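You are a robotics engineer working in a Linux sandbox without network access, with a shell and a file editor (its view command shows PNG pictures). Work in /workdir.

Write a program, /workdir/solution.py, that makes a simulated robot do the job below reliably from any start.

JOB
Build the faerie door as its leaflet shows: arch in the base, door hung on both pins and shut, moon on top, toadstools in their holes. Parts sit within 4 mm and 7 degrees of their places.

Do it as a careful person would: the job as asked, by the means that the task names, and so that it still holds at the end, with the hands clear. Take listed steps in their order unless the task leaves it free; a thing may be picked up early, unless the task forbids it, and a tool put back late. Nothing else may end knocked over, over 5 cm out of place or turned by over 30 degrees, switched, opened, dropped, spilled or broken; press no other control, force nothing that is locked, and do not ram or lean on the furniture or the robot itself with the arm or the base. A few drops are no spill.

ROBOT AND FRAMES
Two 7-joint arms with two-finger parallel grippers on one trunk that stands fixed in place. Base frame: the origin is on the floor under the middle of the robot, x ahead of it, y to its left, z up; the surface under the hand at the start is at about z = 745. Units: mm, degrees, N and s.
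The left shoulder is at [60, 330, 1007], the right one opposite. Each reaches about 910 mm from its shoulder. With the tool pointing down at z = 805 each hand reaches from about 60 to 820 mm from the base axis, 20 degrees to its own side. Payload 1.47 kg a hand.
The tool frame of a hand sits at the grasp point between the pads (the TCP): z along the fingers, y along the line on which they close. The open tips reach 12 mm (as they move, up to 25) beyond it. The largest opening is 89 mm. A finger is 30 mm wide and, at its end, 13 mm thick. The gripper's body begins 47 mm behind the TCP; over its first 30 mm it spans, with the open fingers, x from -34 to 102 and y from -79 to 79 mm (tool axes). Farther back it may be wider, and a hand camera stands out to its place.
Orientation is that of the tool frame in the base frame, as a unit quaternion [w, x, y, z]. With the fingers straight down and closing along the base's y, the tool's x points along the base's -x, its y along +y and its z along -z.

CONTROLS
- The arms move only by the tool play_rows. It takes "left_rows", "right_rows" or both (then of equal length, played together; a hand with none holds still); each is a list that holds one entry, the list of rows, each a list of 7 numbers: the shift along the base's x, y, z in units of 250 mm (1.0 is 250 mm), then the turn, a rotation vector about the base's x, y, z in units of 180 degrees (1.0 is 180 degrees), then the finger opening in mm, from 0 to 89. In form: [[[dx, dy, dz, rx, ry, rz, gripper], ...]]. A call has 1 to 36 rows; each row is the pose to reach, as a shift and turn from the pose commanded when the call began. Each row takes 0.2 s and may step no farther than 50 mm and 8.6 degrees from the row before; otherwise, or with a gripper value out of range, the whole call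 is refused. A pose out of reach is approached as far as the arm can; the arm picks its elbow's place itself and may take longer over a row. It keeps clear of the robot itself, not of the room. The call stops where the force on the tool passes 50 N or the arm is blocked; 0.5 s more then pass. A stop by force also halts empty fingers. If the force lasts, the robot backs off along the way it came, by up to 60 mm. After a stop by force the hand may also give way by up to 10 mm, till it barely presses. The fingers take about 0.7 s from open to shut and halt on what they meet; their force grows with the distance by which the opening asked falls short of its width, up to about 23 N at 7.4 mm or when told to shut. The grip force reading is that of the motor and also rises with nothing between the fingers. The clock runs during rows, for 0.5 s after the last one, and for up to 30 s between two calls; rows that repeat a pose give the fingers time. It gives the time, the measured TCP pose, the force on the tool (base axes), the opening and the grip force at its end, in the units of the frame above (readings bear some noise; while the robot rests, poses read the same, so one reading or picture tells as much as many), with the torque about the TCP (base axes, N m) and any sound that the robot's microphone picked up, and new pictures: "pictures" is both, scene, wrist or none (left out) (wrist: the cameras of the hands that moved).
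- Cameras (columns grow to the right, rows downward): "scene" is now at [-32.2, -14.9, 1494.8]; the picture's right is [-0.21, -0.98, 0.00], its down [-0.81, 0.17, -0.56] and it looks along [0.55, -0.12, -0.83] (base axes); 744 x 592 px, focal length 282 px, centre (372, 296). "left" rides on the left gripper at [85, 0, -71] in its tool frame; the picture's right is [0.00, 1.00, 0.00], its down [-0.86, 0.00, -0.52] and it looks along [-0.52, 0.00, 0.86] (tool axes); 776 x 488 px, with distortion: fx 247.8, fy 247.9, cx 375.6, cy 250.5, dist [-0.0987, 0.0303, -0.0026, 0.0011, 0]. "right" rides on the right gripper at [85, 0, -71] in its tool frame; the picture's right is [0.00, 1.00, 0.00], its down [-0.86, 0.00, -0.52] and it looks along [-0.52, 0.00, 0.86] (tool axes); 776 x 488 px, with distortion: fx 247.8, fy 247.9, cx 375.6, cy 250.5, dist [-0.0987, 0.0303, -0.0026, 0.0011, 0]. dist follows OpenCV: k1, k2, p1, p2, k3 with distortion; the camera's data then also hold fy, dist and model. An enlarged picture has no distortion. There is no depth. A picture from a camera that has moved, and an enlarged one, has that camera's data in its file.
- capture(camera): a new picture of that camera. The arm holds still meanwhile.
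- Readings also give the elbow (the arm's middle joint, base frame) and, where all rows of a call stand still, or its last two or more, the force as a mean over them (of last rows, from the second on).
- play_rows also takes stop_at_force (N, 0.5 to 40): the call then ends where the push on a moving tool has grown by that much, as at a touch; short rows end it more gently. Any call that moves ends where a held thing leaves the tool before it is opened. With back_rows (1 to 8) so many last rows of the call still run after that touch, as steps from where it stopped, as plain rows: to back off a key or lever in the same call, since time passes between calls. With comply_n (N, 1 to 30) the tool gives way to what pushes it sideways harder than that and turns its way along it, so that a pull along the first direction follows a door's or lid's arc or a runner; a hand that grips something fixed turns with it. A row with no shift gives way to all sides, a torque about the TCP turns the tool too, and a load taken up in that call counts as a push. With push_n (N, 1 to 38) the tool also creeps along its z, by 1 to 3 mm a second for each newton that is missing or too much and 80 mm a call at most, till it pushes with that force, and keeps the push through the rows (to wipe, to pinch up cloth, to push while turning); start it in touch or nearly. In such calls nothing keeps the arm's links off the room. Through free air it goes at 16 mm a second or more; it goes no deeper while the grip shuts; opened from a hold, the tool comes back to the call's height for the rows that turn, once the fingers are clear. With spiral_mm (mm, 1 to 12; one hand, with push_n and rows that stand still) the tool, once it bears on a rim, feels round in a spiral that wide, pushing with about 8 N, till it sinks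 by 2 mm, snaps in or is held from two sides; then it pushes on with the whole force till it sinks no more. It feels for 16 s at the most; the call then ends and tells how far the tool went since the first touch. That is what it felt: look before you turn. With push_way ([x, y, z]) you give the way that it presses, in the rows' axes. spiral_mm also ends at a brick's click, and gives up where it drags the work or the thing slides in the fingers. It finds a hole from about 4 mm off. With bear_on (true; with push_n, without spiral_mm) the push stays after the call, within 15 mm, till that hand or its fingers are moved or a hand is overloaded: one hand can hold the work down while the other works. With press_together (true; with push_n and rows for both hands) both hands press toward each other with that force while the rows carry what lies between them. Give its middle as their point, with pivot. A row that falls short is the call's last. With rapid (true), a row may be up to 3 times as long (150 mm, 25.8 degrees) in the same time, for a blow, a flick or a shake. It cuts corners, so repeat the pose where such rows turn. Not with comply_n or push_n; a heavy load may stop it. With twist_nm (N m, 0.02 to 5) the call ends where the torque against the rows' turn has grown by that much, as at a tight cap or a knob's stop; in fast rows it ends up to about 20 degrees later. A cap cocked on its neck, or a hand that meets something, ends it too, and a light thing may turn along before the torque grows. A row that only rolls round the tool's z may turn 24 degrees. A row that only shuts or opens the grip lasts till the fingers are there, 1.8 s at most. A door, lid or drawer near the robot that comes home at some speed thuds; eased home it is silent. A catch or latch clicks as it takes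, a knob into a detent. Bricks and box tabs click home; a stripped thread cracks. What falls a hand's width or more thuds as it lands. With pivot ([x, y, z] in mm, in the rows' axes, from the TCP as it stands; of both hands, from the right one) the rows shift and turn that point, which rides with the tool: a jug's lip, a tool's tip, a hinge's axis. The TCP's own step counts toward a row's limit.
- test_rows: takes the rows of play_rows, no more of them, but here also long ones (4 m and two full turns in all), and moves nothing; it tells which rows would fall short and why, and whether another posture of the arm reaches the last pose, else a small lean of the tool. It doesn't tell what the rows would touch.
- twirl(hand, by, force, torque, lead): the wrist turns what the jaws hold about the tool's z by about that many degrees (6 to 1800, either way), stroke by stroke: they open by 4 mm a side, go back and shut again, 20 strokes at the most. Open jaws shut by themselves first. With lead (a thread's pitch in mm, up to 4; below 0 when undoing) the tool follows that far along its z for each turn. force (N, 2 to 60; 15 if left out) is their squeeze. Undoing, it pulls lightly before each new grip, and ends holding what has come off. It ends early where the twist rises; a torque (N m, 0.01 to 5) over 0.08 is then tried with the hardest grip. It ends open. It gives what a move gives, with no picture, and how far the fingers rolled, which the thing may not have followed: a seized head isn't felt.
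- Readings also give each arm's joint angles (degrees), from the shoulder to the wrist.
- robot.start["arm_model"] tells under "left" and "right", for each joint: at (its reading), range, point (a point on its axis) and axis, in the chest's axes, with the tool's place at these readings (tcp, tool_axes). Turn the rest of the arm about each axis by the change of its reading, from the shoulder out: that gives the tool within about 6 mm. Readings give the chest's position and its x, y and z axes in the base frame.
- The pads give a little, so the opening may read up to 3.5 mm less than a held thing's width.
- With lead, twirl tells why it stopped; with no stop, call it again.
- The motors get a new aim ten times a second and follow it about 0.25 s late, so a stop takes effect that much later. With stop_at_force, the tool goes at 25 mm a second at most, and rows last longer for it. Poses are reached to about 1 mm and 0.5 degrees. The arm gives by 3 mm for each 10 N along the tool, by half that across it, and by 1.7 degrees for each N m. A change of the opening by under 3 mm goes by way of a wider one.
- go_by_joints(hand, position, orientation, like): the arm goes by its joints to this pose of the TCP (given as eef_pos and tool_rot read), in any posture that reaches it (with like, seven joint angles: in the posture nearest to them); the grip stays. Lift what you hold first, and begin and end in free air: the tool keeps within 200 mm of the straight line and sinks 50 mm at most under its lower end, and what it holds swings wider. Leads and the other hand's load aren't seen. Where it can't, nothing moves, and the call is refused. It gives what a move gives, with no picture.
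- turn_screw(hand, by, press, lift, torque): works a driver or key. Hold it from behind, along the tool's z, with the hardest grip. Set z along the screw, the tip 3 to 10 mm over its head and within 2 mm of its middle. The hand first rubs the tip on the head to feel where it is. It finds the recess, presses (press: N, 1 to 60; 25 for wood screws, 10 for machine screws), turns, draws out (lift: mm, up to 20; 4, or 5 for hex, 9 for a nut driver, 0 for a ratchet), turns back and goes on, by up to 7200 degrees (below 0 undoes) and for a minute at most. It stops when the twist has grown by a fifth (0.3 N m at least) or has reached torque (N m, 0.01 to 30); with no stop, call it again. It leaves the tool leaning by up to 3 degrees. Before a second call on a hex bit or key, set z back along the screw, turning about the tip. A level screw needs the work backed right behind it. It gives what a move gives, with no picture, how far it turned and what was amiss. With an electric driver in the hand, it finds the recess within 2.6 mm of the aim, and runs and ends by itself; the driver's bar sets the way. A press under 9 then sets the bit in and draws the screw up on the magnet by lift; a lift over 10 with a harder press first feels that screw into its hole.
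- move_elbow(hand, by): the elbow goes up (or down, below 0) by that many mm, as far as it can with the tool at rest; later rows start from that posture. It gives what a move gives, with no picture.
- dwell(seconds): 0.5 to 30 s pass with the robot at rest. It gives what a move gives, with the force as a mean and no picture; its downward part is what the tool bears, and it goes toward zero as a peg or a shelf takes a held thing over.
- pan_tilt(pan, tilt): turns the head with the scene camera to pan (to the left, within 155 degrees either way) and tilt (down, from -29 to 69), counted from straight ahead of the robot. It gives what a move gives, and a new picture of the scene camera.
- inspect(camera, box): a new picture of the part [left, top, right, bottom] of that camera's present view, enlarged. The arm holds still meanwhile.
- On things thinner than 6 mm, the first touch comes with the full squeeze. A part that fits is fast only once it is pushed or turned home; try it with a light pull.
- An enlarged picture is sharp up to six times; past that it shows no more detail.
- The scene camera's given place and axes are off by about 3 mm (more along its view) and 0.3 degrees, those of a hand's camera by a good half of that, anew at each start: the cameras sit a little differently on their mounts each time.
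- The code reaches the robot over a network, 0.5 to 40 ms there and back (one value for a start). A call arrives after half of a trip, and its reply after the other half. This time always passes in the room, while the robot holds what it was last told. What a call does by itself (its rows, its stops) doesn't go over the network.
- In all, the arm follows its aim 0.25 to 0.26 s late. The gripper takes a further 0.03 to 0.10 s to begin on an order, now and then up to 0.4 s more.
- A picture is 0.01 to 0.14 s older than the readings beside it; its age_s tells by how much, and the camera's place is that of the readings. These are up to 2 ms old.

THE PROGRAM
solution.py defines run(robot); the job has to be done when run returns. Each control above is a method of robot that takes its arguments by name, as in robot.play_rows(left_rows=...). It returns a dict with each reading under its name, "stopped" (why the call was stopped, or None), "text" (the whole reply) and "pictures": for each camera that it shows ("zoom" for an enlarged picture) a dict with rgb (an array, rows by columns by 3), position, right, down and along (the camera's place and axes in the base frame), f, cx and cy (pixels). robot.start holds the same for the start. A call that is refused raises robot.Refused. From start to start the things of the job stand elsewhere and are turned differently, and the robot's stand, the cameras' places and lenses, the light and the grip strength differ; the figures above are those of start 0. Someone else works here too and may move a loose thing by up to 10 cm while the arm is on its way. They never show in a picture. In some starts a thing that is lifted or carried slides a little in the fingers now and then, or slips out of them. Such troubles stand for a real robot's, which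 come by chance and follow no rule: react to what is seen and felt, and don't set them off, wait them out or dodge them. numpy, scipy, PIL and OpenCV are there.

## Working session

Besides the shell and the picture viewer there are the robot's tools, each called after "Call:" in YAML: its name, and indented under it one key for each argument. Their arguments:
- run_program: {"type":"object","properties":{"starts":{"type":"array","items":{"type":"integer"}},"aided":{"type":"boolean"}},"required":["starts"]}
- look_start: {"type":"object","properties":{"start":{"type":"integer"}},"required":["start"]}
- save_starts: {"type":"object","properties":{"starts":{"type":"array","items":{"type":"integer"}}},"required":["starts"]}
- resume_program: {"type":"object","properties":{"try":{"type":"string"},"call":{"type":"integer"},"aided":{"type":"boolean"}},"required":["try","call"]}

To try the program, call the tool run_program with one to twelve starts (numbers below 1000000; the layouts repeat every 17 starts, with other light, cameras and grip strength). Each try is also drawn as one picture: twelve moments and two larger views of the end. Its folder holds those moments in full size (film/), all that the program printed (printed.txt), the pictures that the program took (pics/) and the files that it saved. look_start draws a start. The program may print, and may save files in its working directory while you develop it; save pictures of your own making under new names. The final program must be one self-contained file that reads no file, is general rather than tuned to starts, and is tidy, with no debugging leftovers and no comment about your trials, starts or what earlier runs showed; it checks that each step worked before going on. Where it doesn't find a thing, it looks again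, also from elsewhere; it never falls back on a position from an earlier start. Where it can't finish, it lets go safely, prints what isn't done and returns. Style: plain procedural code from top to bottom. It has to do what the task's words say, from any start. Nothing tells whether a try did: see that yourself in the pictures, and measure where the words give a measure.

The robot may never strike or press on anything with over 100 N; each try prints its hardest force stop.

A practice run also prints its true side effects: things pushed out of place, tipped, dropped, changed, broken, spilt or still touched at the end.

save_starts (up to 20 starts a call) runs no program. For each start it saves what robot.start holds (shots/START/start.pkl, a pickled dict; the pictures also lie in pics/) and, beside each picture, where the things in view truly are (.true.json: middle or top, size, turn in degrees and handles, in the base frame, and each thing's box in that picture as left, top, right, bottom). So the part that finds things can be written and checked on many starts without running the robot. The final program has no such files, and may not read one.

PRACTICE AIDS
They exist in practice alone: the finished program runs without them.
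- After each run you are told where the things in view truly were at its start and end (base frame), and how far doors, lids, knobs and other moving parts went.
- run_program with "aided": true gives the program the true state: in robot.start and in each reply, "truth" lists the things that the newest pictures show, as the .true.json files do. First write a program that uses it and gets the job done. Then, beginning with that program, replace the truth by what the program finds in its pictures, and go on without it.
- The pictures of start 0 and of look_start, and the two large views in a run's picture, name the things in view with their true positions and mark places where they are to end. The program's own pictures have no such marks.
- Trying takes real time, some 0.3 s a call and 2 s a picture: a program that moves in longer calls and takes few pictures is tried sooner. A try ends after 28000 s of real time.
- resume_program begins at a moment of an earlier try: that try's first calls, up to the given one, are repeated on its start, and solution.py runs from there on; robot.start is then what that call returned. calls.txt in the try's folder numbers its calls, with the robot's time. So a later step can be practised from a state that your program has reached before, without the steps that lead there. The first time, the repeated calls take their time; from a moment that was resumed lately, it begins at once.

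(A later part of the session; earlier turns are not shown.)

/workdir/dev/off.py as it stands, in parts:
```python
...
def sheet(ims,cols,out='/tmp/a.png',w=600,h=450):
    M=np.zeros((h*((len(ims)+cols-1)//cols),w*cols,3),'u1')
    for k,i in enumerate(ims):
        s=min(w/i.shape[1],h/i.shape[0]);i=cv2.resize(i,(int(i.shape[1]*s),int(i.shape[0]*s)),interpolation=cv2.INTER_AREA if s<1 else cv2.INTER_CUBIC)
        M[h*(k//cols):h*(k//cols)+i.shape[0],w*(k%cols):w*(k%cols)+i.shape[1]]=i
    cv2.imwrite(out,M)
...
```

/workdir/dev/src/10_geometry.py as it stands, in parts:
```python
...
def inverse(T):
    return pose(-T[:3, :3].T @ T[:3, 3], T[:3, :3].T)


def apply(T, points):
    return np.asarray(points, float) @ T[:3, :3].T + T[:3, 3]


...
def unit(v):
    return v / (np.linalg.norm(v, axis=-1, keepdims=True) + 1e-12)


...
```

```bash
cd /workdir && cat dev/src/20_shapes.py && cat dev/src/30_vision.py
```

```text
# In a part's own frame x points to the right, y to the back and z up from its foot.
FACING_FRONT = pose(R=turn(X, 90))
HINGE_ON_ARCH = np.array([-48.0, -14.0, 0])
HINGE_ON_DOOR = np.array([-47.0, -2.5, 0])


def arch_shape():
    faces, (x, y, _) = (-8, 8), HINGE_ON_ARCH
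    solids = [block((-56, -34), faces, (0, 94.5), 'stone'), block((34, 56), faces, (0, 94.5), 'stone')]
    solids += band(arc(0, 94.5, 56, 0, 180, 14), arc(0, 94.5, 34, 0, 180, 14), faces, 'stone')
    solids += [block((-10, 10), faces, (148, 153), 'stone'), block((-2.5, 2.5), (-2.5, 2.5), (153, 162), 'iron')]
    for ledge, tip in ((33.5, 45), (84.5, 99)):
        solids += [block((x - 4.5, x + 4.5), (y - 4, -8), (ledge - 4.5, ledge), 'iron'),
                   lathe(x, y, [(1.8, ledge), (1.8, tip - 2), (0.6, tip)], 'iron', 8)]
    return make_shape(solids)


def door_shape():
    x, y, _ = HINGE_ON_DOOR
    solids = [slab([(-37, 0), (37, 0), *arc(0, 76, 37, 0, 180, 10)], (-3, 3), 'teal')]
    patches = []
    for z in (21.5, 72.5):
        solids += [block((x + 5, 8), (-4.6, -3), (z - 3, z + 3), 'iron'),
                   lathe(x, y, [(6, z - 4), (6, z + 4)], 'iron')]
        patches += patch(arc(x, y, 2.9), z + 4, 'iron')
    knob = lathe(28, 46.5, [(5.2, 9), (5.2, 12), (3, 13)], 'gold', 12)
    solids.append(solid(apply(FACING_FRONT, knob['hull'].points), 'gold'))
    return make_shape(solids, patches, step=1.5, skin_step=3)


def moon_shape():
    solids = band(arc(0, 30.5, 20, 164, 376, 14), arc(0, 39, 18.2, 189, 351, 14), (-5.5, 5.5), 'gold')
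    return make_shape(solids + [block((-9, 9), (-7, 7), (0, 11), 'gold')], step=1, skin_step=2)


def toadstool_shape(paint, radius, stem, neck, rim, top):
    cap = [(0.93 * radius, neck)] + [(r, z) for r, z in arc(0, rim, (radius, top - rim), 0, 78, 6)]
    return make_shape([lathe(0, 0, cap + [(0.1, top)], paint, 24),
                       lathe(0, 0, [(stem - 1, 0), (stem, 1.5), (stem, neck)], 'cream', 12)], skin_step=2.5)


def base_shape():
    left = [(0, -61.5), (-49, -65), (-81, -57), (-88, -50), (-100, -10), (-95.5, 38), (-90, 47), (-69, 63), (0, 67.5)]
    right = [(0, -61.5), (51, -67), (86, -54), (91, -48), (100.5, -8), (96, 40), (93, 47), (70, 62.5), (0, 67.5)]
    solids = [solid([(x, y, z) for x, y in half for z in (12, 28)], 'moss') for half in (left, right)]
    solids += [solid([(x, y, z) for x, y in half for z in (0, 12)]) for half in (left, right)]
    holes = [oblong(-45, 32, 23.2, 17.2), oblong(45, 32, 23.2, 17.2), arc(-73, -28, 5.8), arc(69, -27, 7.6)]
    stones = [arc(0, -3, (23, 13), sides=9), arc(-11.5, -31, (16.5, 9), sides=9), arc(14.5, -47, (13.5, 7.7), sides=9)]
    patches = [e for hole in holes for e in patch(hole, 27, 'moss')]
    patches += [e for stone in stones for e in patch(stone, 28.6, 'moss')]
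    return make_shape(solids, patches, step=3, skin_step=8)


def board_shape():
    solids = [block((-230, 230), (-140, 140), (0, 9), 'wood'), block((-198, -62), (61, 95), (9, 21), 'wood'),
              block((-160, -100), (-47, -31), (9, 21), 'wood'), block((-160, -100), (-23, -7), (9, 21), 'wood'),
              block((75, 195), (-106, -74), (9, 21), 'wood')]
    holes = [oblong(-175, 78, 24, 18), oblong(-85, 78, 24, 18), arc(100, -90, 8), arc(170, -90, 6.2)]
    return make_shape(solids, [e for hole in holes for e in patch(hole, 21, 'wood')], step=5, skin_step=16)


SHAPES = dict(arch=arch_shape(), door=door_shape(), moon=moon_shape(), base=base_shape(), board=board_shape(),
              red=toadstool_shape('red', 24, 7, 59, 63, 76), purple=toadstool_shape('purple', 18, 5.2, 45, 48.3, 58))


def fingertip(opening):
    """How far the fingertips reach beyond the TCP; they swing on links."""
    return np.sqrt(55 ** 2 - (opening / 2 - 9) ** 2) - 30.3


@lru_cache(maxsize=None)
def hand_shape(opening):
    tip, solids = fingertip(opening), []
    for side in (-1, 1):
        y = side * (opening / 2 + np.array([0, 6, 13, 16, 31]))
        solids += [block((-16, 16), y[[0, 1]], (tip - 40, tip)), block((-10, 10), y[[1, 2]], (tip - 40, tip - 7)),
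                   solid([(x, v, tip + z) for x in (-15, 15) for v, z in
                          ((y[0], -40), (y[3], -40), (y[4], -60), (y[4], -68), (y[0], -68))])]
    solids += [block((-32, 34), (-54, 54), (-150, -47)), block((-9, 9), (-86, 86), (-100, -43)),
               block((-60, -32), (-20, 20), (-150, -78)), lathe(0, 0, [(48, -250), (48, -150)], 'plain', 8),
               solid([(x, y, z) for y in (-15, 15) for x, z in ((70, -74), (98, -61), (108, -88), (34, -140), (34, -110))])]
    return make_shape(solids, step=6, skin_step=14)


# ---------------------------------------------------------------- pictures

# Hue, saturation and brightness of each paint, with the table top taken as white.
COLOURS = dict(stone=((12, 68), (0.07, 0.33), (0.15, 0.85)), teal=((155, 205), (0.27, 2), (0.12, 2)),
               gold=((30, 54), (0.64, 2), (0.15, 3)), red=((-14, 14), (0.5, 2), (0.15, 3)),
               purple=((252, 305), (0.24, 2), (0.12, 2)), moss=((64, 100), (0.27, 0.62), (0.12, 0.9)),
               wood=((20, 46), (0.27, 0.64), (0.4, 3)), iron=((-180, 540), (-1, 2), (-1, 0.27)),
               cream=((22, 62), (0.1, 0.33), (0.55, 3)), paper=((-180, 540), (-1, 0.2), (1.0, 3)),
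               plain=((0, 0), (2, 2), (0, 0)))


def likeness(rgb, paint):
    """From 0 to 1: how much each colour looks like a paint."""
    h, s, v = np.moveaxis(cv2.cvtColor(rgb, cv2.COLOR_RGB2HSV), -1, 0)
    hues, sats, values = COLOURS[PAINTS[paint]]
    h = (h - np.mean(hues) + 180) % 360 - 180 + np.mean(hues)
    like = 1.0
    for channel, (low, high), soft in ((h, hues, 8), (s, sats, 0.07), (v, values, 0.14)):
        like = like * np.clip(np.minimum(channel - low, high - channel) / soft + 0.5, 0, 1)
    return like.astype(np.float32)


def paint_map(shot, paint):
    if paint not in shot['maps']:
        shot['maps'][paint] = likeness(shot['rgb'], paint)
    return shot['maps'][paint]


def project(shot, points):
    """Pixels and depths of points in the base frame."""
    local = apply(inverse(shot['camera']), points)
    depth = np.maximum(local[..., 2], 1.0)
    return local[..., :2] / depth[..., None] * shot['f'] + shot['centre'], depth


def rays(shot, pixels):
    local = np.c_[(np.reshape(pixels, (-1, 2)) - shot['centre']) / shot['f'], np.ones(np.size(pixels) // 2)]
    return unit(local @ shot['camera'][:3, :3].T)


def at_height(shot, pixels, z):
    eye, ways = shot['camera'][:3, 3], rays(shot, pixels)
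    return eye + ways * ((z - eye[2]) / np.minimum(ways[:, 2:], -0.01))


def framed(shot, pixels, margin=0):
    return ((pixels >= margin) & (pixels <= np.array(shot['rgb'].shape[1::-1]) - 1 - margin)).all(axis=-1)


def lookup(image, pixels, outside=0.0):
    u, v = np.moveaxis(np.rint(np.clip(pixels, -1, 9999)).astype(int), -1, 0)
    inside = (u >= 0) & (v >= 0) & (u < image.shape[1]) & (v < image.shape[0])
    return np.where(inside, image[v * inside, u * inside], outside)


def outline_mask(shot, shape, T, grow=0):
    mask = np.zeros(shot['rgb'].shape[:2], np.uint8)
    for piece in shape['solids']:
        pixels, depth = project(shot, apply(T, piece['hull'].points))
        if depth.min() > 10:
            cv2.fillConvexPoly(mask, cv2.convexHull(np.rint(pixels).astype(np.int32)), 1)
    return cv2.dilate(mask, np.ones((2 * grow + 1,) * 2, np.uint8)) > 0


def hidden(points, eye, things):
    """Which points lie behind one of the (shape, pose) things, seen from the eye."""
    blocked = np.zeros(len(points), bool)
    starts = points + 2.0 * unit(eye - points)
    for shape, T in things:
        middle = apply(T, shape['middle'])
        near = np.linalg.norm(np.cross(unit(points - eye), middle - eye), axis=1) < shape['radius']
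        normals, offsets = shape['planes'][:, :3], shape['planes'][:, 3]
        here = apply(inverse(T), starts[near]) @ normals.T + offsets
        slope = apply(inverse(T), eye) @ normals.T + offsets - here
        crossing = -here / np.where(abs(slope) < 1e-9, 1e-9, slope)
        enter = np.maximum.reduceat(np.where(slope < 0, crossing, 0), shape['starts'], axis=1).clip(0)
        leave = np.minimum.reduceat(np.where(slope >= 0, crossing, 1), shape['starts'], axis=1).clip(None, 1)
        blocked[near] |= (enter < leave).any(axis=1)
    return blocked


# ---------------------------------------------------------------- fitting a shape to pictures

def match_edges(shape, T, shot, reach, others):
    """For each edge sample in view, the likeliest places of that edge in the picture, within reach mm."""
    edges, eye = shape['edges'], shot['camera'][:3, 3]
    towards = unit(apply(inverse(T), eye) - edges[:, :3])
    n1, n2 = edges[:, 6:9], edges[:, 9:12]
    f1, f2, bend = (n1 * towards).sum(axis=1), (n2 * towards).sum(axis=1), (n1 * n2).sum(axis=1)
    border = (f1 * f2 < 0) | ((bend > 0.9999) & (f1 > 0.2))
    crease = (bend < 0.6) & (np.minimum(f1, f2) > 0.15) & (reach < 3)
    points = apply(T, edges[:, :3])
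    use = (border | crease) & (abs((edges[:, 3:6] * towards).sum(axis=1)) < 0.97) & framed(shot, project(shot, points)[0], 4)
    use[use] = ~hidden(points[use], eye, [(shape, T), *others, *shot['hands']])
    edges, points, border = edges[use], points[use], border[use]
    if not len(edges):
        return None
    pixels, depth = project(shot, points)
    along = unit(project(shot, points + 0.1 * edges[:, 3:6] @ T[:3, :3].T)[0] - pixels)
    across = along[:, ::-1] * (1, -1)
    outward = project(shot, points + 0.1 * edges[:, 12:15] @ T[:3, :3].T)[0] - pixels
    across *= np.where((across * outward).sum(axis=1) < 0, -1, 1)[:, None]
    pitch = np.maximum(reach * shot['f'] / depth / 14, 0.6)
    offsets = pitch[:, None] * np.arange(-18, 19)
    profile = 0
    for aside in (-1.5, 0, 1.5):
        grid = ((pixels + aside * along)[:, None] + offsets[..., None] * across[:, None]).astype(np.float32)
        profile = profile + cv2.remap(shot['rgb'], grid, None, cv2.INTER_LINEAR, borderMode=cv2.BORDER_REPLICATE) / 3
    like = np.zeros(offsets.shape, np.float32)
    for paint in np.unique(edges[:, 15]).astype(int):
        like[edges[:, 15] == paint] = likeness(profile[edges[:, 15] == paint], paint)
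    rise = np.linalg.norm(profile[:, 5:-3] - profile[:, 3:-5], axis=2)
    contrast = rise / (profile[:, 4:-4].mean(axis=2) + 0.15)
    ends_here = like[:, :-8] * (1 - like[:, 8:])
    worth = contrast ** 2 / (contrast ** 2 + 0.12 ** 2) * np.where(border[:, None], 0.25 + 0.75 * ends_here, 0.3)
    before, peak, after = rise[:, :-2], rise[:, 1:-1], rise[:, 2:]
    worth = worth[:, 1:-1] * ((peak >= before) & (peak > after)) * np.sqrt(peak / (peak.max(axis=1, keepdims=True) + 1e-6))
    place = offsets[:, 5:-5] + pitch[:, None] * (after - before) / (2 * np.maximum(2 * peak - before - after, 1e-6))
    best = np.argsort(-worth, axis=1)[:, :3]
    return dict(shot=shot, local=edges[:, :3], across=across, border=border, worth=np.take_along_axis(worth, best, 1),
                place=np.take_along_axis(place, best, 1) + (pixels * across).sum(axis=1)[:, None])


def misfits(match, T, spread):
    """Each sample's distance to its best match in mm, that match's weight, and the way to move it there."""
    shot, across = match['shot'], match['across']
    points = apply(T, match['local'])
    pixels, depth = project(shot, points)
    miss = (match['place'] - (pixels * across).sum(axis=1)[:, None]) * (depth / shot['f'])[:, None]
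    spread = np.maximum(spread, 0.6 * depth / shot['f'])[:, None]
    weight = match['worth'] / (1 + (miss / spread) ** 2) ** 2
    pick = np.arange(len(miss)), weight.argmax(axis=1)
    ways = np.c_[across, -((pixels - shot['centre']) * across).sum(axis=1) / shot['f']] @ shot['camera'][:3, :3].T
    return miss[pick], weight[pick], points, ways


def fit(shape, T, shots, reaches=(6, 3, 1.5), doubt=(20, 20, 20, 20, 20, 20), axes=np.eye(3), others=(), mount=False):
    """Moves a shape from T till its edges lie on those in the pictures.

    doubt says how far T may be off along and about the given axes. With mount, the camera's place on
    the hand is fitted too. Gives the pose, the share of edges that were met, and the mount's correction.
    """
    frame = np.kron(np.eye(2), axes)
    prior = np.diag(np.r_[np.zeros(6), 1 / np.array([2, 2, 2, 0.2, 0.2, 0.2]) ** 2 if mount else np.full(6, 1e9)])
    prior[:6, :6] = frame @ np.diag(1 / np.array(doubt, float) ** 2) @ frame.T
    moved, matches, correction = np.zeros(12), [], np.eye(4)
    cameras, shots = [shot['camera'] for shot in shots], [dict(shot) for shot in shots]
    for reach in reaches:
        matches = [m for m in (match_edges(shape, T, shot, reach, others) for shot in shots) if m]
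        for spread in reach * np.array([0.8, 0.55, 0.4, 0.3, 0.25]):
            middle = apply(T, shape['middle'])
            normal, pull = prior.copy(), -prior @ moved
            for match in matches:
                miss, weight, points, ways = misfits(match, T, spread)
                eye, axes_of_camera = match['shot']['camera'][:3, 3], match['shot']['camera'][:3, :3]
                J = np.c_[ways, np.radians(np.cross(points - middle, ways)), -ways @ axes_of_camera,
                          -np.radians(np.cross(points - eye, ways)) @ axes_of_camera]
                normal += J.T * weight @ J / 0.7 ** 2
                pull += J.T * weight @ miss / 0.7 ** 2
            step = np.linalg.solve(normal, pull)
            moved += step
            T = pose(middle + step[:3], turn(step[3:6])) @ shifted(T, -middle)
            correction = pose(moved[6:9], turn(moved[9:]))
            for shot, camera in zip(shots, cameras):
                shot['camera'] = camera @ correction
    met = [misfits(match, T, 0.6)[1][match['border']] for match in matches]
    met = np.concatenate(met + [np.zeros(5)])
    return T, float(np.minimum(met * 2, 1).mean()), correction
```

```bash
cd /workdir && cat dev/off.py dev/truth.py dev/rect.py dev/lib0.py; cat /tmp/t.py
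```

```text
"""offline helpers"""
import sys,pickle,glob,time
sys.path.insert(0,'/workdir/dev')
exec(''.join(open(f).read() for f in sorted(glob.glob('/workdir/dev/src/[123]*.py'))))
from truth import *
np.set_printoptions(suppress=True,precision=2,linewidth=170)
def qT(pr): return pose(pr[0],pr[1])
def white_of(p):
    s=mk(p,np.ones(3))
    g=np.array([(x,y,745) for x in range(250,650,10) for y in range(-400,400,10)],float)
    px=project(s,g)[0];px=px[framed(s,px)].round().astype(int);v=s['rgb'][px[:,1],px[:,0]]
    v=v[v.min(1)>.75*v.max(1)];return np.median(v[v.sum(1)>np.percentile(v.sum(1),40)],0)
def mk(p,white,cal=np.eye(4)):
    C=np.array([p['right'],p['down'],p['along']]).T;u,_,vt=np.linalg.svd(C)
    hands=[]
    if 'L' in p: hands=[(hand_shape(round(p['wl'])),qT(p['L'])),(hand_shape(round(p['wr'])),qT(p['R']))]
    return dict(rgb=cv2.GaussianBlur(p['rgb'].astype('f4'),(0,0),0.8)/np.float32(white),camera=pose(p['position'],u@vt)@cal,f=p['f'],centre=np.array([p['cx'],p['cy']])-.5,maps={},hands=hands)
def show(shot,items,scale=1,others=(),crop=False):
    im=(np.clip(shot['rgb']*.7,0,1)**.75*255).astype('u1')[...,::-1].copy()
    im=cv2.resize(im,None,fx=scale,fy=scale,interpolation=cv2.INTER_CUBIC);allp=[]
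    for shape,T in items:
        m=match_edges(shape,T,shot,1.5,others)
        if not m: continue
        miss,w,pts,_=misfits(m,T,.6)
        px=(project(shot,pts)[0]+.5)*scale-.5;allp.append(px)
        for (u,v),ww,b in zip(px,w,m['border']):
            cv2.circle(im,(int(u*8),int(v*8)),8,((0,255,0) if ww>.25 else (0,0,255)) if b else (255,160,0),-1,cv2.LINE_AA,3)
    if crop and allp:
        p=np.vstack(allp);a=np.maximum(p.min(0)-15,0).astype(int);b=(p.max(0)+15).astype(int);im=im[a[1]:b[1],a[0]:b[0]]
    return im
def sheet(ims,cols,out='/tmp/a.png',w=600,h=450):
    M=np.zeros((h*((len(ims)+cols-1)//cols),w*cols,3),'u1')
    for k,i in enumerate(ims):
        s=min(w/i.shape[1],h/i.shape[0]);i=cv2.resize(i,(int(i.shape[1]*s),int(i.shape[0]*s)),interpolation=cv2.INTER_AREA if s<1 else cv2.INTER_CUBIC)
        M[h*(k//cols):h*(k//cols)+i.shape[0],w*(k%cols):w*(k%cols)+i.shape[1]]=i
    cv2.imwrite(out,M)
def desc(T): return f"{T[:3,3].round(1)} rv{turn_vector(T[:3,:3]).round(1)}"
def load7(s):
    import json
    d=pickle.load(open(f'/workdir/runs/007_start{s}/out.pkl','rb'))
    W={'scene':white_of(d['scenez']),'left':white_of(d['L10']),'right':white_of(d['R-10'])}
    th=sum([json.load(open(f'/workdir/shots/{s}/pics/000_{c}.true.json'))['things'] for c in ('scene','left','right')],[])
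    return d,W,truth_poses(th,globals())
import numpy as np
NAMES={'mossy base':'base','stone arch':'arch','teal faerie door':'door','gold moon topper':'moon','red toadstool':'red','purple toadstool':'purple','faerie door project board':'board','door leaflet':'leaflet'}
OFF=dict(base=(0,0,14),arch=(0,-5,81),door=(-8,-5,56.5),moon=(0,0,18),red=(0,0,38),purple=(0,0,29),board=(0,0,10.5),leaflet=(0,0,132.5))
def truth_poses(things,g):
    out={}
    for t in things:
        n=NAMES.get(t['name'])
        if n and t['tilt']<3:
            R=g['turn'](g['Z'],t['yaw']); out[n]=g['pose'](np.array(t['centre'])-R@OFF[n],R)
    return out
import pickle,numpy as np,cv2
A=np.array
def rect(pic,O,U,V,ur,vr,s=6,grid=10,gain=1):
    u=np.arange(ur[0],ur[1],1/s);v=np.arange(vr[1],vr[0],-1/s)
    X=O+u[None,:,None]*U+v[:,None,None]*V-pic['position']
    z=X@pic['along'];px=pic['f']*(X@pic['right'])/z+pic['cx']-.5;py=pic['f']*(X@pic['down'])/z+pic['cy']-.5
    im=cv2.remap(pic['rgb'],px.astype('f4'),py.astype('f4'),cv2.INTER_CUBIC)[...,::-1]
    im=(255*(im/255.)**(1/gain)).astype('u1').copy()
    ov=im.copy()
    for a in range(int(np.ceil(ur[0]/grid))*grid,int(ur[1]),grid):
        x=int((a-ur[0])*s);cv2.line(ov,(x,0),(x,9999),(0,0,255),1);cv2.putText(im,str(a),(x+1,10),0,.35,(0,255,255))
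    for a in range(int(np.ceil(vr[0]/grid))*grid,int(vr[1]),grid):
        y=int((vr[1]-a)*s);cv2.line(ov,(0,y),(9999,y),(0,0,255),1);cv2.putText(im,str(a),(0,y-1),0,.35,(0,255,255))
    return cv2.addWeighted(im,.75,ov,.25,0)
def row(ims):
    H=max(i.shape[0] for i in ims)
    return np.hstack([np.pad(i,((0,H-i.shape[0]),(0,4),(0,0))) for i in ims])
if __name__=='__main__':
    d=pickle.load(open('runs/005_start3/out.pkl','rb'))
    def tv(k,off,ur,vr,s,side=False,z0=0,gain=1.6):
        p,R=d[k]['L']
        U=R[:,0] if not side else R[:,1]; N=R[:,1] if not side else R[:,0]
        if U[0]<0: U=-U
        if N[1]<0: N=-N
        return rect(d[k],p+N*off+R[:,2]*z0,U,-R[:,2],ur,vr,s,gain=gain)
    a=row([tv('arch_180_0',-8,(-62,62),(-5,168),6,z0=146),tv('arch_90_0',45,(-25,15),(-5,168),6,True,146),tv('door_180_0',-3,(-62,45),(-5,120),8,z0=111)])
    cv2.imwrite('/tmp/a.png',a)
    b=row([tv('topper_180_0',-5.5,(-25,25),(-5,42),12,z0=48),tv('purple_90_0',0,(-25,25),(-5,65),8,True,59),rect(d['fingside'] if 0 else pickle.load(open('runs/004_start1/out.pkl','rb'))['fingside'],A([420.,60,950]),A([1.,0,0]),A([0,0,1.]),(-70,115),(-30,120),4)])
    cv2.imwrite('/tmp/b.png',b)
import numpy as np, cv2, pickle, time
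from scipy.spatial.transform import Rotation as Rot
A=np.array
S={}
def quatR(q): return Rot.from_quat([q[1],q[2],q[3],q[0]]).as_matrix()
def Rz(d): return Rot.from_euler('z',d,degrees=True).as_matrix()
def Ry(d): return Rot.from_euler('y',d,degrees=True).as_matrix()
def Rx(d): return Rot.from_euler('x',d,degrees=True).as_matrix()
DOWN=A([[-1.,0,0],[0,1,0],[0,0,-1]])
def init(robot):
    S['r']=robot; S['last']=robot.start
    for h in ('left','right'):
        S[h]=dict(p=A(robot.start[h+'_eef_pos'],float),R=quatR(robot.start[h+'_tool_rot']),g=89.)
def meas(h):
    return A(S['last'][h+'_eef_pos'],float),quatR(S['last'][h+'_tool_rot'])
def move(h,p=None,R=None,g=None,step=40,ang=8,hold=0,**kw):
    s=S[h]
    p=s['p'] if p is None else A(p,float); R=s['R'] if R is None else R; g=s['g'] if g is None else g
    d=p-s['p']; rv=Rot.from_matrix(R@s['R'].T).as_rotvec(degrees=True)
    n=max(1,int(np.ceil(max(np.linalg.norm(d)/step,np.linalg.norm(rv)/ang))))
    if n+hold>36:
        move(h,s['p']+d/2,Rot.from_rotvec(rv/2,degrees=True).as_matrix()@s['R'],g,step,ang,**kw)
        return move(h,p,R,g,step,ang,hold,**kw)
    rows=[[*(d*k/n/250),*(rv*k/n/180),g] for k in list(range(1,n+1))+[n]*hold]
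    rows=[[float(x) for x in r] for r in rows]
    r=S['r'].play_rows(**{h+'_rows':[rows]},**kw)
    S['last']=r
    s.update(p=p,R=R,g=g)
    mp,mR=meas(h)
    e=np.linalg.norm(mp-p); ea=np.degrees(Rot.from_matrix(mR@R.T).magnitude())
    print(h,'to',p.round(1),'err',(mp-p).round(1),round(ea,2),'F',r[h+'_wrist_force'],'w',r[h+'_grip_width'],r['stopped'],r[h+'_joint angles'])
    if r['stopped'] or e>5 or ea>3:
        s.update(p=mp,R=mR)
    return r
CAMP=A([85,0,-71.]); CAMA=A([-0.517,0,0.856])
def lookpose(target,az,el,dist):
    """camera looks at target along heading az, el degrees below level; tool x on the upper/back side"""
    R=Rz(az)@Ry(-(90-el)+31.1)@DOWN
    a=R@CAMA
    return A(target,float)-a*dist-R@CAMP,R
OUT={}
def snap(name,h,box=None):
    robot=S['r']
    r=robot.inspect(camera=h,box=[int(b) for b in box]) if box is not None else robot.capture(camera=h)
    k=list(r['pictures'])[0]
    OUT[name]=dict(r['pictures'][k]); OUT[name].update(L=meas('left'),R=meas('right'),wl=S['last']['left_grip_width'],wr=S['last']['right_grip_width'],hand=h,truth=r.get('truth'))
    return r
def dump(): pickle.dump(OUT,open('out.pkl','wb'))
def zoom_at(name,h,P,half):
    p,R=meas(h); c=p+R@CAMP; d=R.T@(A(P,float)-c)
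    x,y,z=d[1],d@A([-0.856,0,-0.517]),d@CAMA
    x/=z;y/=z;r2=x*x+y*y;k=1-0.0987*r2+0.03*r2*r2
    u,v=375.6+247.8*x*k,250.5+247.8*y*k; hh=half/z*247.8
    return snap(name,h,[u-hh*1.59,v-hh,u+hh*1.59,v+hh])
def rot(v):
    return cv2.Rodrigues(A(v,float))[0]
def fk(h,q):
    m=S['r'].start['arm_model'][h]; R=np.eye(3); t=A(S['r'].start['chest position'],float); P=[];Ax=[]
    for i in range(7):
        p=A(m['point'][i]);a=A(m['axis'][i]);a=a/np.linalg.norm(a)
        P.append(R@p+t);Ax.append(R@a)
        Q=rot(a*np.radians(q[i]-m['at'][i])); t=R@(p-Q@p)+t;R=R@Q
    return R@m['tcp']+t,R@A(m['tool_axes']).T,A(P),A(Ax)
def ik(h,p,R,q0,bias=0.3,it=60):
    q=A(q0,float);lim=A(S['r'].start['arm_model'][h]['range'])
    for k in range(it):
        tp,tR,P,Ax=fk(h,q)
        e=np.r_[(p-tp)/300,cv2.Rodrigues(R@tR.T)[0].ravel()]
        J=np.r_[np.cross(Ax,tp-P).T/300,Ax.T]
        Ji=J.T@np.linalg.inv(J@J.T+1e-4*np.eye(6))
        z=np.zeros(7); z[2]=-np.radians(q[2])*bias*(k<it-10)
        dq=Ji@e+(np.eye(7)-Ji@J)@z
        dq*=min(1,0.4/max(abs(dq).max(),1e-9))
        q=q+np.degrees(dq); q[6]=(q[6]+180)%360-180
        q[:6]=np.clip(q[:6],lim[:6,0],lim[:6,1])
    return q,np.linalg.norm(e)
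def goj(h,p,R):
    p=A(p,float); sg=1 if h=='right' else -1
    q0=[sg*np.degrees(np.arctan2(p[1]+330*sg,p[0]-60)),0,0,100,0,80,0]
    q,e=ik(h,p,R,q0)
    x,y,z,w=Rot.from_matrix(R).as_quat()
    r=S['r'].go_by_joints(hand=h,position=p.tolist(),orientation=[w,x,y,z],like=q.tolist())
    S['last']=r; S[h].update(p=p,R=R); mp,mR=meas(h)
    print('goj',h,q.round(1),round(e,4),'->',r[h+'_joint angles'],(mp-p).round(1),r['stopped'],r['clock'])
    return r
exec(open('/workdir/dev/off.py').read())
ims=[]
for s in (5,6,15):
    d,W,TT=load7(s)
    shots=[mk(d[k],W['right']) for k in d if k.startswith('Rbase')]
    t=time.time();T,q,cal=fit(SHAPES['base'],TT['base'],shots,(6,3,1.5,1.5),mount=True)
    print(s,desc(TT['base']),desc(T),round(q,2),desc(cal),time.time()-t)
    if s==15: ims+=[show(mk(d['Rbase-10'],W['right'],cal),[(SHAPES['base'],T)],2,crop=True),]
    shots=[mk(d[k],W['left']) for k in d if k.startswith('Larch')]
    T,q,c=fit(SHAPES['arch'],TT['arch'],shots,(6,3,1.5,1.5),mount=True,others=[(SHAPES['board'],TT['board'])]);print('arch',desc(TT['arch']),desc(T),round(q,2),desc(c))
    if s==15: ims+=[show(mk(d['Larch0'],W['left'],c),[(SHAPES['arch'],T)],2,crop=True),]
    shots=[mk(d[k],W['left'],c) for k in d if k.startswith('Ldoor')]
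    T,q,_=fit(SHAPES['door'],TT['door'],shots,(6,3,1.5,1.5),others=[(SHAPES['board'],TT['board'])]);print('door',desc(TT['door']),desc(T),round(q,2))
    if s==15: ims+=[show(shots[0],[(SHAPES['door'],T)],2,crop=True),]
    shots=[mk(d[k],W['right'],cal) for k in ('R-10','R-90','R-180')]
    T,q,_=fit(SHAPES['board'],TT['board'],shots,(6,3,1.5,1.5),others=[(SHAPES[n],TT[n]) for n in ('base','arch','door')]);print('board',desc(TT['board']),desc(T),round(q,2))
    if s==15: ims+=[show(shots[0],[(SHAPES['board'],T)],2,crop=True),]
sheet(ims,2,w=950,h=700)
```

```bash
cd /workdir && python3 - <<'E'
import re
p='dev/src/30_vision.py';s=open(p).read()
s=s.replace("""    starts = points + 2.0 * unit(eye - points)
""","""    starts, ends = points + 2.0 * unit(eye - points), eye + 30.0 * unit(points - eye)
""").replace("slope = apply(inverse(T), eye) @ normals.T + offsets - here","slope = apply(inverse(T), ends[near]) @ normals.T + offsets - here")
open(p,'w').write(s)
E
python3 /tmp/t.py
```

```text
5 [ 509. -199.  754.] rv[  0.   0. -44.] [ 508.1 -200.3  755.7] rv[ -0.9   0.4 -44.1] 0.67 [-1.4 -0.1 -0.1] rv[-0.4 -0.2 -0.1] 0.1063697338104248
arch [494.  83. 754.] rv[  0.   0. -90.] [495.4  82.4 751.8] rv[  0.2   0.2 -90.4] 0.58 [ 1.  -1.9 -1.2] rv[0.2 0.1 0. ]
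door [385.   83.  753.5] rv[  0.   0. -90.] [384.3  82.9 750.8] rv[ -0.6   0.2 -89.3] 0.62
board [424.  -47.  744.5] rv[  0.   0. -90.] [423.9 -47.9 746.2] rv[ -0.1   0.1 -90.4] 0.47
6 [ 626. -206.  754.] rv[  0.   0. -68.] [ 625.3 -204.8  749.7] rv[ -0.9   0.6 -67.2] 0.66 [-1.5 -1.8 -1.1] rv[-0.1 -0.2 -0.1] 0.10605287551879883
arch [585.  40. 754.] rv[  0.   0. -90.] [585.7  40.5 750.1] rv[ -0.1   0.4 -90. ] 0.62 [-2.  -0.6 -0.4] rv[ 0.1 -0.   0. ]
door [477.   40.  753.5] rv[  0.   0. -90.] [475.2  41.  750.1] rv[ -0.2   0.7 -89.1] 0.62
board [517.  -90.  744.5] rv[  0.   0. -90.] [517.5 -88.4 740.3] rv[ -0.2  -0.  -90. ] 0.44
15 [489. -66. 754.] rv[  -0.   -0. -154.] [491.  -65.  754.2] rv[   0.1    1.  -153.9] 0.64 [ 1.9 -0.9 -0.4] rv[-0.2  0.1 -0. ] 0.09429192543029785
arch [493.  108.9 754. ] rv[ -0.  -0. -91.] [494.  109.9 752.8] rv[  0.1   0.5 -91.3] 0.57 [-1.2 -0.1 -0.1] rv[ 0.1 -0.   0. ]
door [384.9 109.9 753.5] rv[ -0.  -0. -91.] [383.8 111.6 752.3] rv[ -0.3   0.2 -90. ] 0.58
board [422.  -20.  744.5] rv[ -0.  -0. -91.] [422.7 -19.2 745.1] rv[  0.5  -0.5 -90.8] 0.42
```

View /workdir/start0/pics/000_scene.png

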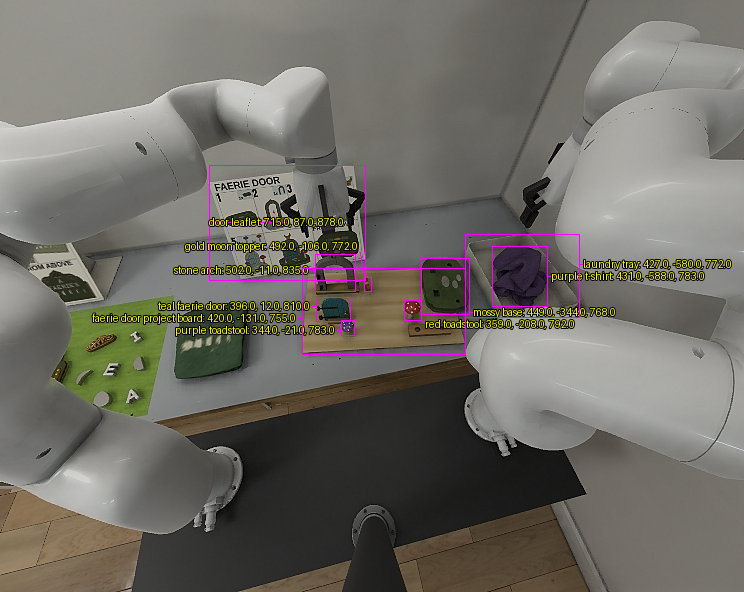

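View /tmp/a.png

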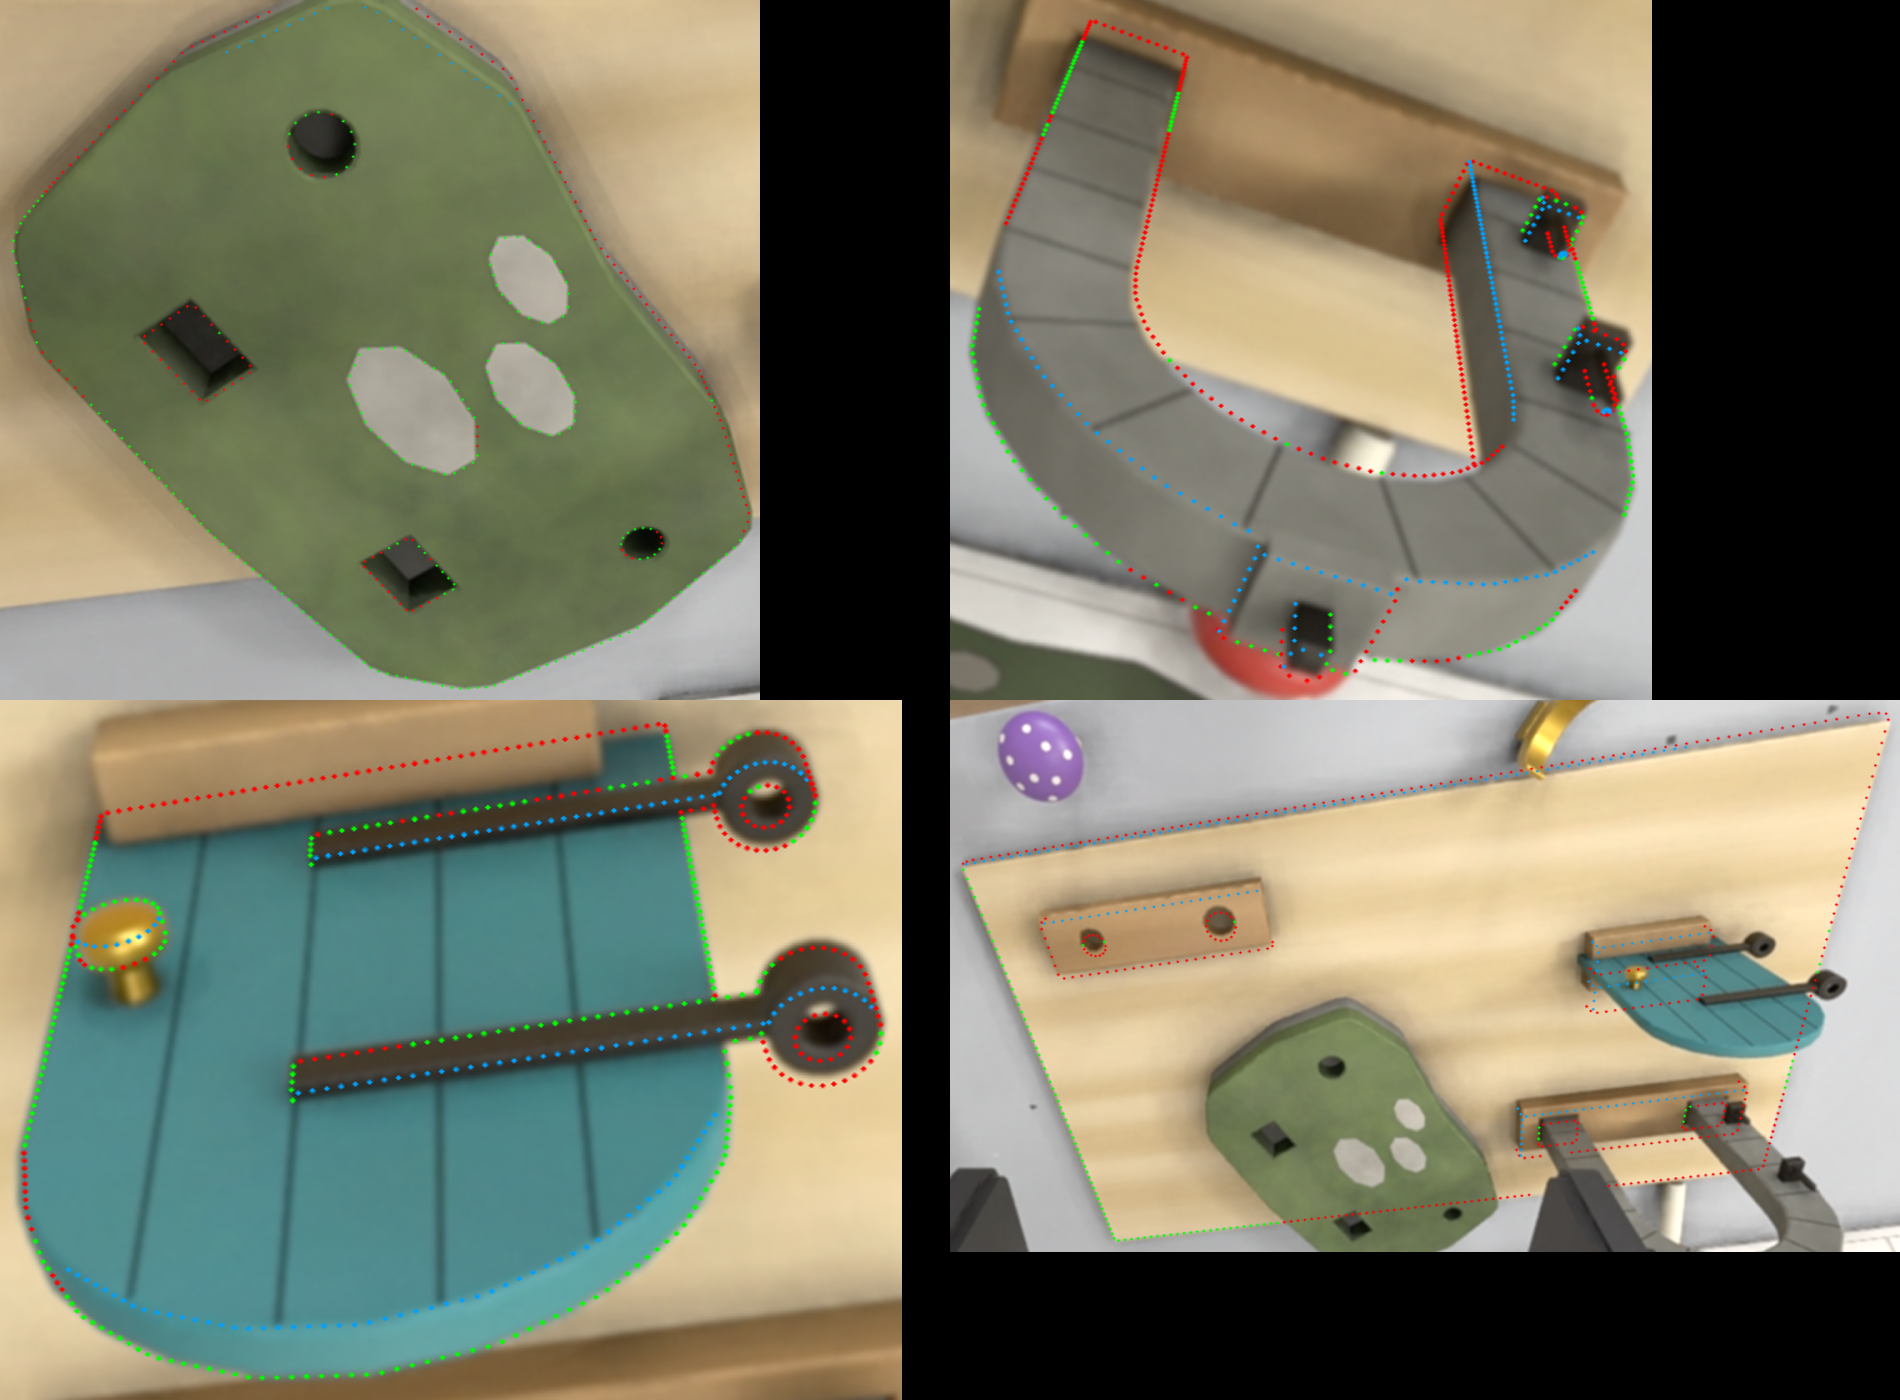

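```bash
cd /workdir && cat dev/e2.py | head -70; python3 - <<'E'
import pickle
d=pickle.load(open('runs/005_start3/out.pkl','rb'));print([(k,round(v['f'])) for k,v in d.items()])
import json
for t in json.load(open('shots/3/pics/000_scene.true.json'))['things']: print(t)
E
```

```text
def run(robot):
    init(robot)
    T={t['name'].split()[-1] if 'toad' not in t['name'] else t['name'].split()[0]:t for t in robot.start['truth']}
    goj('right',[400,-300,1060],Rz(90)@DOWN)
    goj('right',*lookpose([420,60,950],90,8,270))
    goj('left',[420,100,1030],Rz(90)@DOWN)
    def show(name,z,targets,yaws):
        if S['last']['left_grip_width']<2: print('LOST',name); return False
        move('left',[420,60,z],step=30)
        for y in yaws:
            move('left',None,Rz(y)@DOWN,hold=2)
            if S['last']['left_grip_width']<2: print('LOST',name); return False
            for i,(dz,half) in enumerate(targets):
                zoom_at(f'{name}_{y}_{i}','right',[420,60,z+dz],half)
        snap(name+'_own','left')
        return True
    def one(name,off,z,g,zs,targets,yaws,dy=180):
        t=T[name]; c=A(t['centre'])+Rz(t['yaw'])@A(off); y=(t['yaw']+dy)%360
        if y>270: y-=180
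        move('left',[420,60,1000],Rz(90)@DOWN)
        move('left',[c[0],c[1],1000],Rz(y)@DOWN,g=g)
        move('left',[c[0],c[1],z],step=20)
        move('left',g=0,hold=6)
        move('left',[c[0],c[1],zs],step=15)
        if show(name,zs,targets,yaws):
            move('left',None,Rz(90)@DOWN)
            move('left',[c[0],c[1],zs],Rz(y)@DOWN)
            move('left',[c[0],c[1],z+25],step=20)
            move('left',[c[0],c[1],z],step=5,stop_at_force=4)
            move('left',g=g,hold=4)
        move('left',[*S['left']['p'][:2],1000])
    one('arch',[0,5,0],900,50,1020,[(-70,100),(-110,48),(-30,48)],[180,135,90,45,0])
    one('door',[7,4,0],865,45,1020,[(-55,75)],[180,135,90,45,0])
    if 'red' in T: one('red',[0,0,0],T['red']['centre'][2]+35,75,990,[(-30,50)],[90])
    if 'purple' in T: one('purple',[0,0,0],T['purple']['centre'][2]+30,60,990,[(-30,50)],[90])
    if 'topper' in T: one('topper',[0,0,0],T['topper']['centre'][2]+30,40,990,[(-25,32)],[180,135,90])
    dump()
[('arch_180_0', 628), ('arch_180_1', 1371), ('arch_180_2', 1314), ('arch_135_0', 628), ('arch_135_1', 1371), ('arch_135_2', 1314), ('arch_90_0', 628), ('arch_90_1', 1371), ('arch_90_2', 1314), ('arch_45_0', 628), ('arch_45_1', 1371), ('arch_45_2', 1314), ('arch_0_0', 628), ('arch_0_1', 1371), ('arch_0_2', 1314), ('arch_own', 248), ('door_180_0', 844), ('door_135_0', 844), ('door_90_0', 844), ('door_45_0', 844), ('door_0_0', 844), ('door_own', 248), ('purple_90_0', 1298), ('purple_own', 248), ('topper_180_0', 2010), ('topper_135_0', 2010), ('topper_90_0', 2010), ('topper_own', 248)]
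{'name': 'mossy base', 'centre': [504.0, -144.0, 768.0], 'size': [201.0, 135.0, 28.0], 'yaw': 127.0, 'tilt': 0, 'foot_top_z': [754.0, 782.0], 'box': [395, 241, 462, 295]}
{'name': 'stone arch', 'centre': [486.0, 98.0, 835.0], 'size': [112.0, 29.0, 162.0], 'yaw': -90.0, 'tilt': 0, 'foot_top_z': [754.0, 916.0], 'box': [328, 233, 368, 270]}
{'name': 'teal faerie door', 'centre': [378.0, 105.0, 810.0], 'size': [90.0, 16.0, 113.0], 'yaw': -90.0, 'tilt': 0, 'foot_top_z': [754.0, 867.0], 'box': [325, 278, 359, 301]}
{'name': 'gold moon topper', 'centre': [235.0, -71.0, 763.0], 'size': [40.0, 14.0, 36.0], 'yaw': 49.0, 'tilt': 0, 'foot_top_z': [745.0, 781.0], 'box': [399, 342, 413, 357]}
{'name': 'red toadstool', 'centre': [326.0, -48.0, 792.0], 'size': [48.0, 48.0, 76.0], 'yaw': 18.0, 'tilt': 0, 'foot_top_z': [754.0, 830.0], 'box': [389, 301, 407, 322]}
{'name': 'purple toadstool', 'centre': [311.0, 36.0, 783.0], 'size': [36.0, 36.0, 58.0], 'yaw': 171.0, 'tilt': 0, 'foot_top_z': [754.0, 812.0], 'box': [359, 310, 373, 325]}
{'name': 'purple t-shirt', 'centre': [431.0, -538.0, 783.0], 'corners': [[324.0, -519.0, 753.0], [393.0, -627.0, 752.0], [533.0, -541.0, 789.0], [393.0, -433.0, 753.0]], 'top_z': 855.0, 'box': [532, 259, 601, 329]}
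{'name': 'laundry tray', 'centre': [427.0, -530.0, 772.0], 'size': [230.0, 300.0, 55.0], 'yaw': -90.0, 'tilt': 0, 'foot_top_z': [745.0, 800.0], 'box': [512, 246, 630, 347]}
{'name': 'faerie door project board', 'centre': [424.0, -32.0, 755.0], 'size': [460.0, 280.0, 21.0], 'yaw': -90.0, 'tilt': 0, 'foot_top_z': [745.0, 766.0], 'box': [308, 251, 476, 338]}
```

Call:
save_starts:
  starts: [103,1006,50004]

```text
shots/103: start.pkl, pics/000_scene.true.json, pics/000_right.true.json, pics/000_left.true.json
shots/1006: start.pkl, pics/000_scene.true.json, pics/000_right.true.json, pics/000_left.true.json
shots/50004: start.pkl, pics/000_scene.true.json, pics/000_right.true.json, pics/000_left.true.json
```

```bash
cd /workdir && python3 - <<'E'
import pickle,json,cv2,numpy as np
for s in (1,103,3,1006,7,50004):
    st=pickle.load(open(f'shots/{s}/start.pkl','rb'))
    print(s,s%17,st['chest position'],st['left_eef_pos'],st['head pan, tilt'] if 'head pan, tilt' in st else '')
    for t in json.load(open(f'shots/{s}/pics/000_scene.true.json'))['things']: print('   ',t['name'][:14],t['centre'],t.get('yaw'),t.get('tilt'))
exec(open('dev/off.py').read())
d=pickle.load(open('runs/005_start3/out.pkl','rb'))
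sheet([d[k]['rgb'][...,::-1] for k in ('arch_180_1','arch_135_1','arch_90_1','arch_180_2','arch_135_2','arch_90_2','door_180_0','door_135_0','door_90_0','topper_180_0','topper_135_0','purple_90_0')],3,w=640,h=400)
E
```

```text
1 1 [-0.0, -0.0, 1007.1] [366.9, 137.1, 1082.3] [-9.5, 59.4]
    mossy base [437.0, -92.0, 768.0] -81.0 0
    stone arch [490.0, 109.0, 835.0] -90.0 0
    teal faerie do [382.0, 118.0, 810.0] -90.0 0
    gold moon topp [247.0, -91.0, 763.0] 95.0 0
    red toadstool [327.0, 129.0, 792.0] -171.0 0
    purple toadsto [434.0, -266.0, 774.0] -134.0 0
    faerie door pr [426.0, -20.0, 755.0] -90.0 0
    purple t-shirt [431.0, -488.0, 783.0] None None
    laundry tray [427.0, -480.0, 772.0] -90.0 0
    folded green t [407.0, 455.0, 776.0] -89.0 0
103 1 [-0.0, -0.1, 1007.1] [367.8, 134.3, 1095.2] [-6.7, 58.4]
    mossy base [437.0, -92.0, 768.0] -81.0 0
    stone arch [490.0, 109.0, 835.0] -90.0 0
    teal faerie do [382.0, 118.0, 810.0] -90.0 0
    gold moon topp [247.0, -91.0, 763.0] 95.0 0
    red toadstool [327.0, 129.0, 792.0] -171.0 0
    purple toadsto [435.0, -266.0, 774.0] -134.0 0
    faerie door pr [426.0, -20.0, 755.0] -90.0 0
    purple t-shirt [431.0, -488.0, 783.0] None None
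    laundry tray [427.0, -480.0, 772.0] -90.0 0
3 3 [0.1, 0.1, 1006.9] [383.2, 80.8, 1108.5] [2.6, 59.4]
    mossy base [504.0, -144.0, 768.0] 127.0 0
    stone arch [486.0, 98.0, 835.0] -90.0 0
    teal faerie do [378.0, 105.0, 810.0] -90.0 0
    gold moon topp [235.0, -71.0, 763.0] 49.0 0
    red toadstool [326.0, -48.0, 792.0] 18.0 0
    purple toadsto [311.0, 36.0, 783.0] 171.0 0
    purple t-shirt [431.0, -538.0, 783.0] None None
    laundry tray [427.0, -530.0, 772.0] -90.0 0
    faerie door pr [424.0, -32.0, 755.0] -90.0 0
1006 3 [0.1, -0.1, 1007.0] [451.1, 102.6, 1006.9] [-8.1, 58.4]
    mossy base [504.0, -144.0, 768.0] 127.0 0
    stone arch [486.0, 98.0, 835.0] -90.0 0
    teal faerie do [378.0, 105.0, 810.0] -90.0 0
    gold moon topp [235.0, -71.0, 763.0] 49.0 0
    red toadstool [326.0, -48.0, 792.0] 18.0 0
    purple toadsto [311.0, 36.0, 783.0] 171.0 0
    faerie door pr [424.0, -32.0, 755.0] -90.0 0
    door leaflet [737.0, 160.0, 878.0] -90.0 0
    folded green t [407.0, 405.0, 776.0] -89.0 0
    folded green t [417.0, 410.0, 755.0] -91.0 0
    purple t-shirt [431.0, -538.0, 783.0] None None
    laundry tray [427.0, -530.0, 772.0] -90.0 0
7 7 [0.1, 0.1, 1007.0] [411.2, 212.0, 1030.7] [6.8, 53.6]
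    mossy base [614.0, -78.0, 768.0] 91.0 0
    stone arch [581.0, 140.0, 835.0] -90.0 0
    teal faerie do [472.0, 148.0, 810.0] -90.0 0
    gold moon topp [346.0, 111.0, 763.0] -75.0 0
    red toadstool [479.0, 57.0, 792.0] 70.0 0
    purple toadsto [378.0, -123.0, 783.0] -103.0 0
    faerie door pr [517.0, 10.0, 755.0] -90.0 0
    folded green t [507.0, 455.0, 776.0] -89.0 0
    folded green t [517.0, 459.0, 755.0] -91.0 0
50004 7 [-0.0, -0.2, 1006.9] [347.0, 181.5, 1109.8] [-2.6, 54.4]
    mossy base [614.0, -78.0, 768.0] 91.0 0
    stone arch [580.0, 140.0, 835.0] -90.0 0
    teal faerie do [472.0, 148.0, 810.0] -90.0 0
    gold moon topp [346.0, 112.0, 763.0] -75.0 0
    red toadstool [479.0, 57.0, 792.0] 71.0 0
    purple toadsto [378.0, -123.0, 783.0] -103.0 0
    faerie door pr [517.0, 10.0, 755.0] -90.0 0
```

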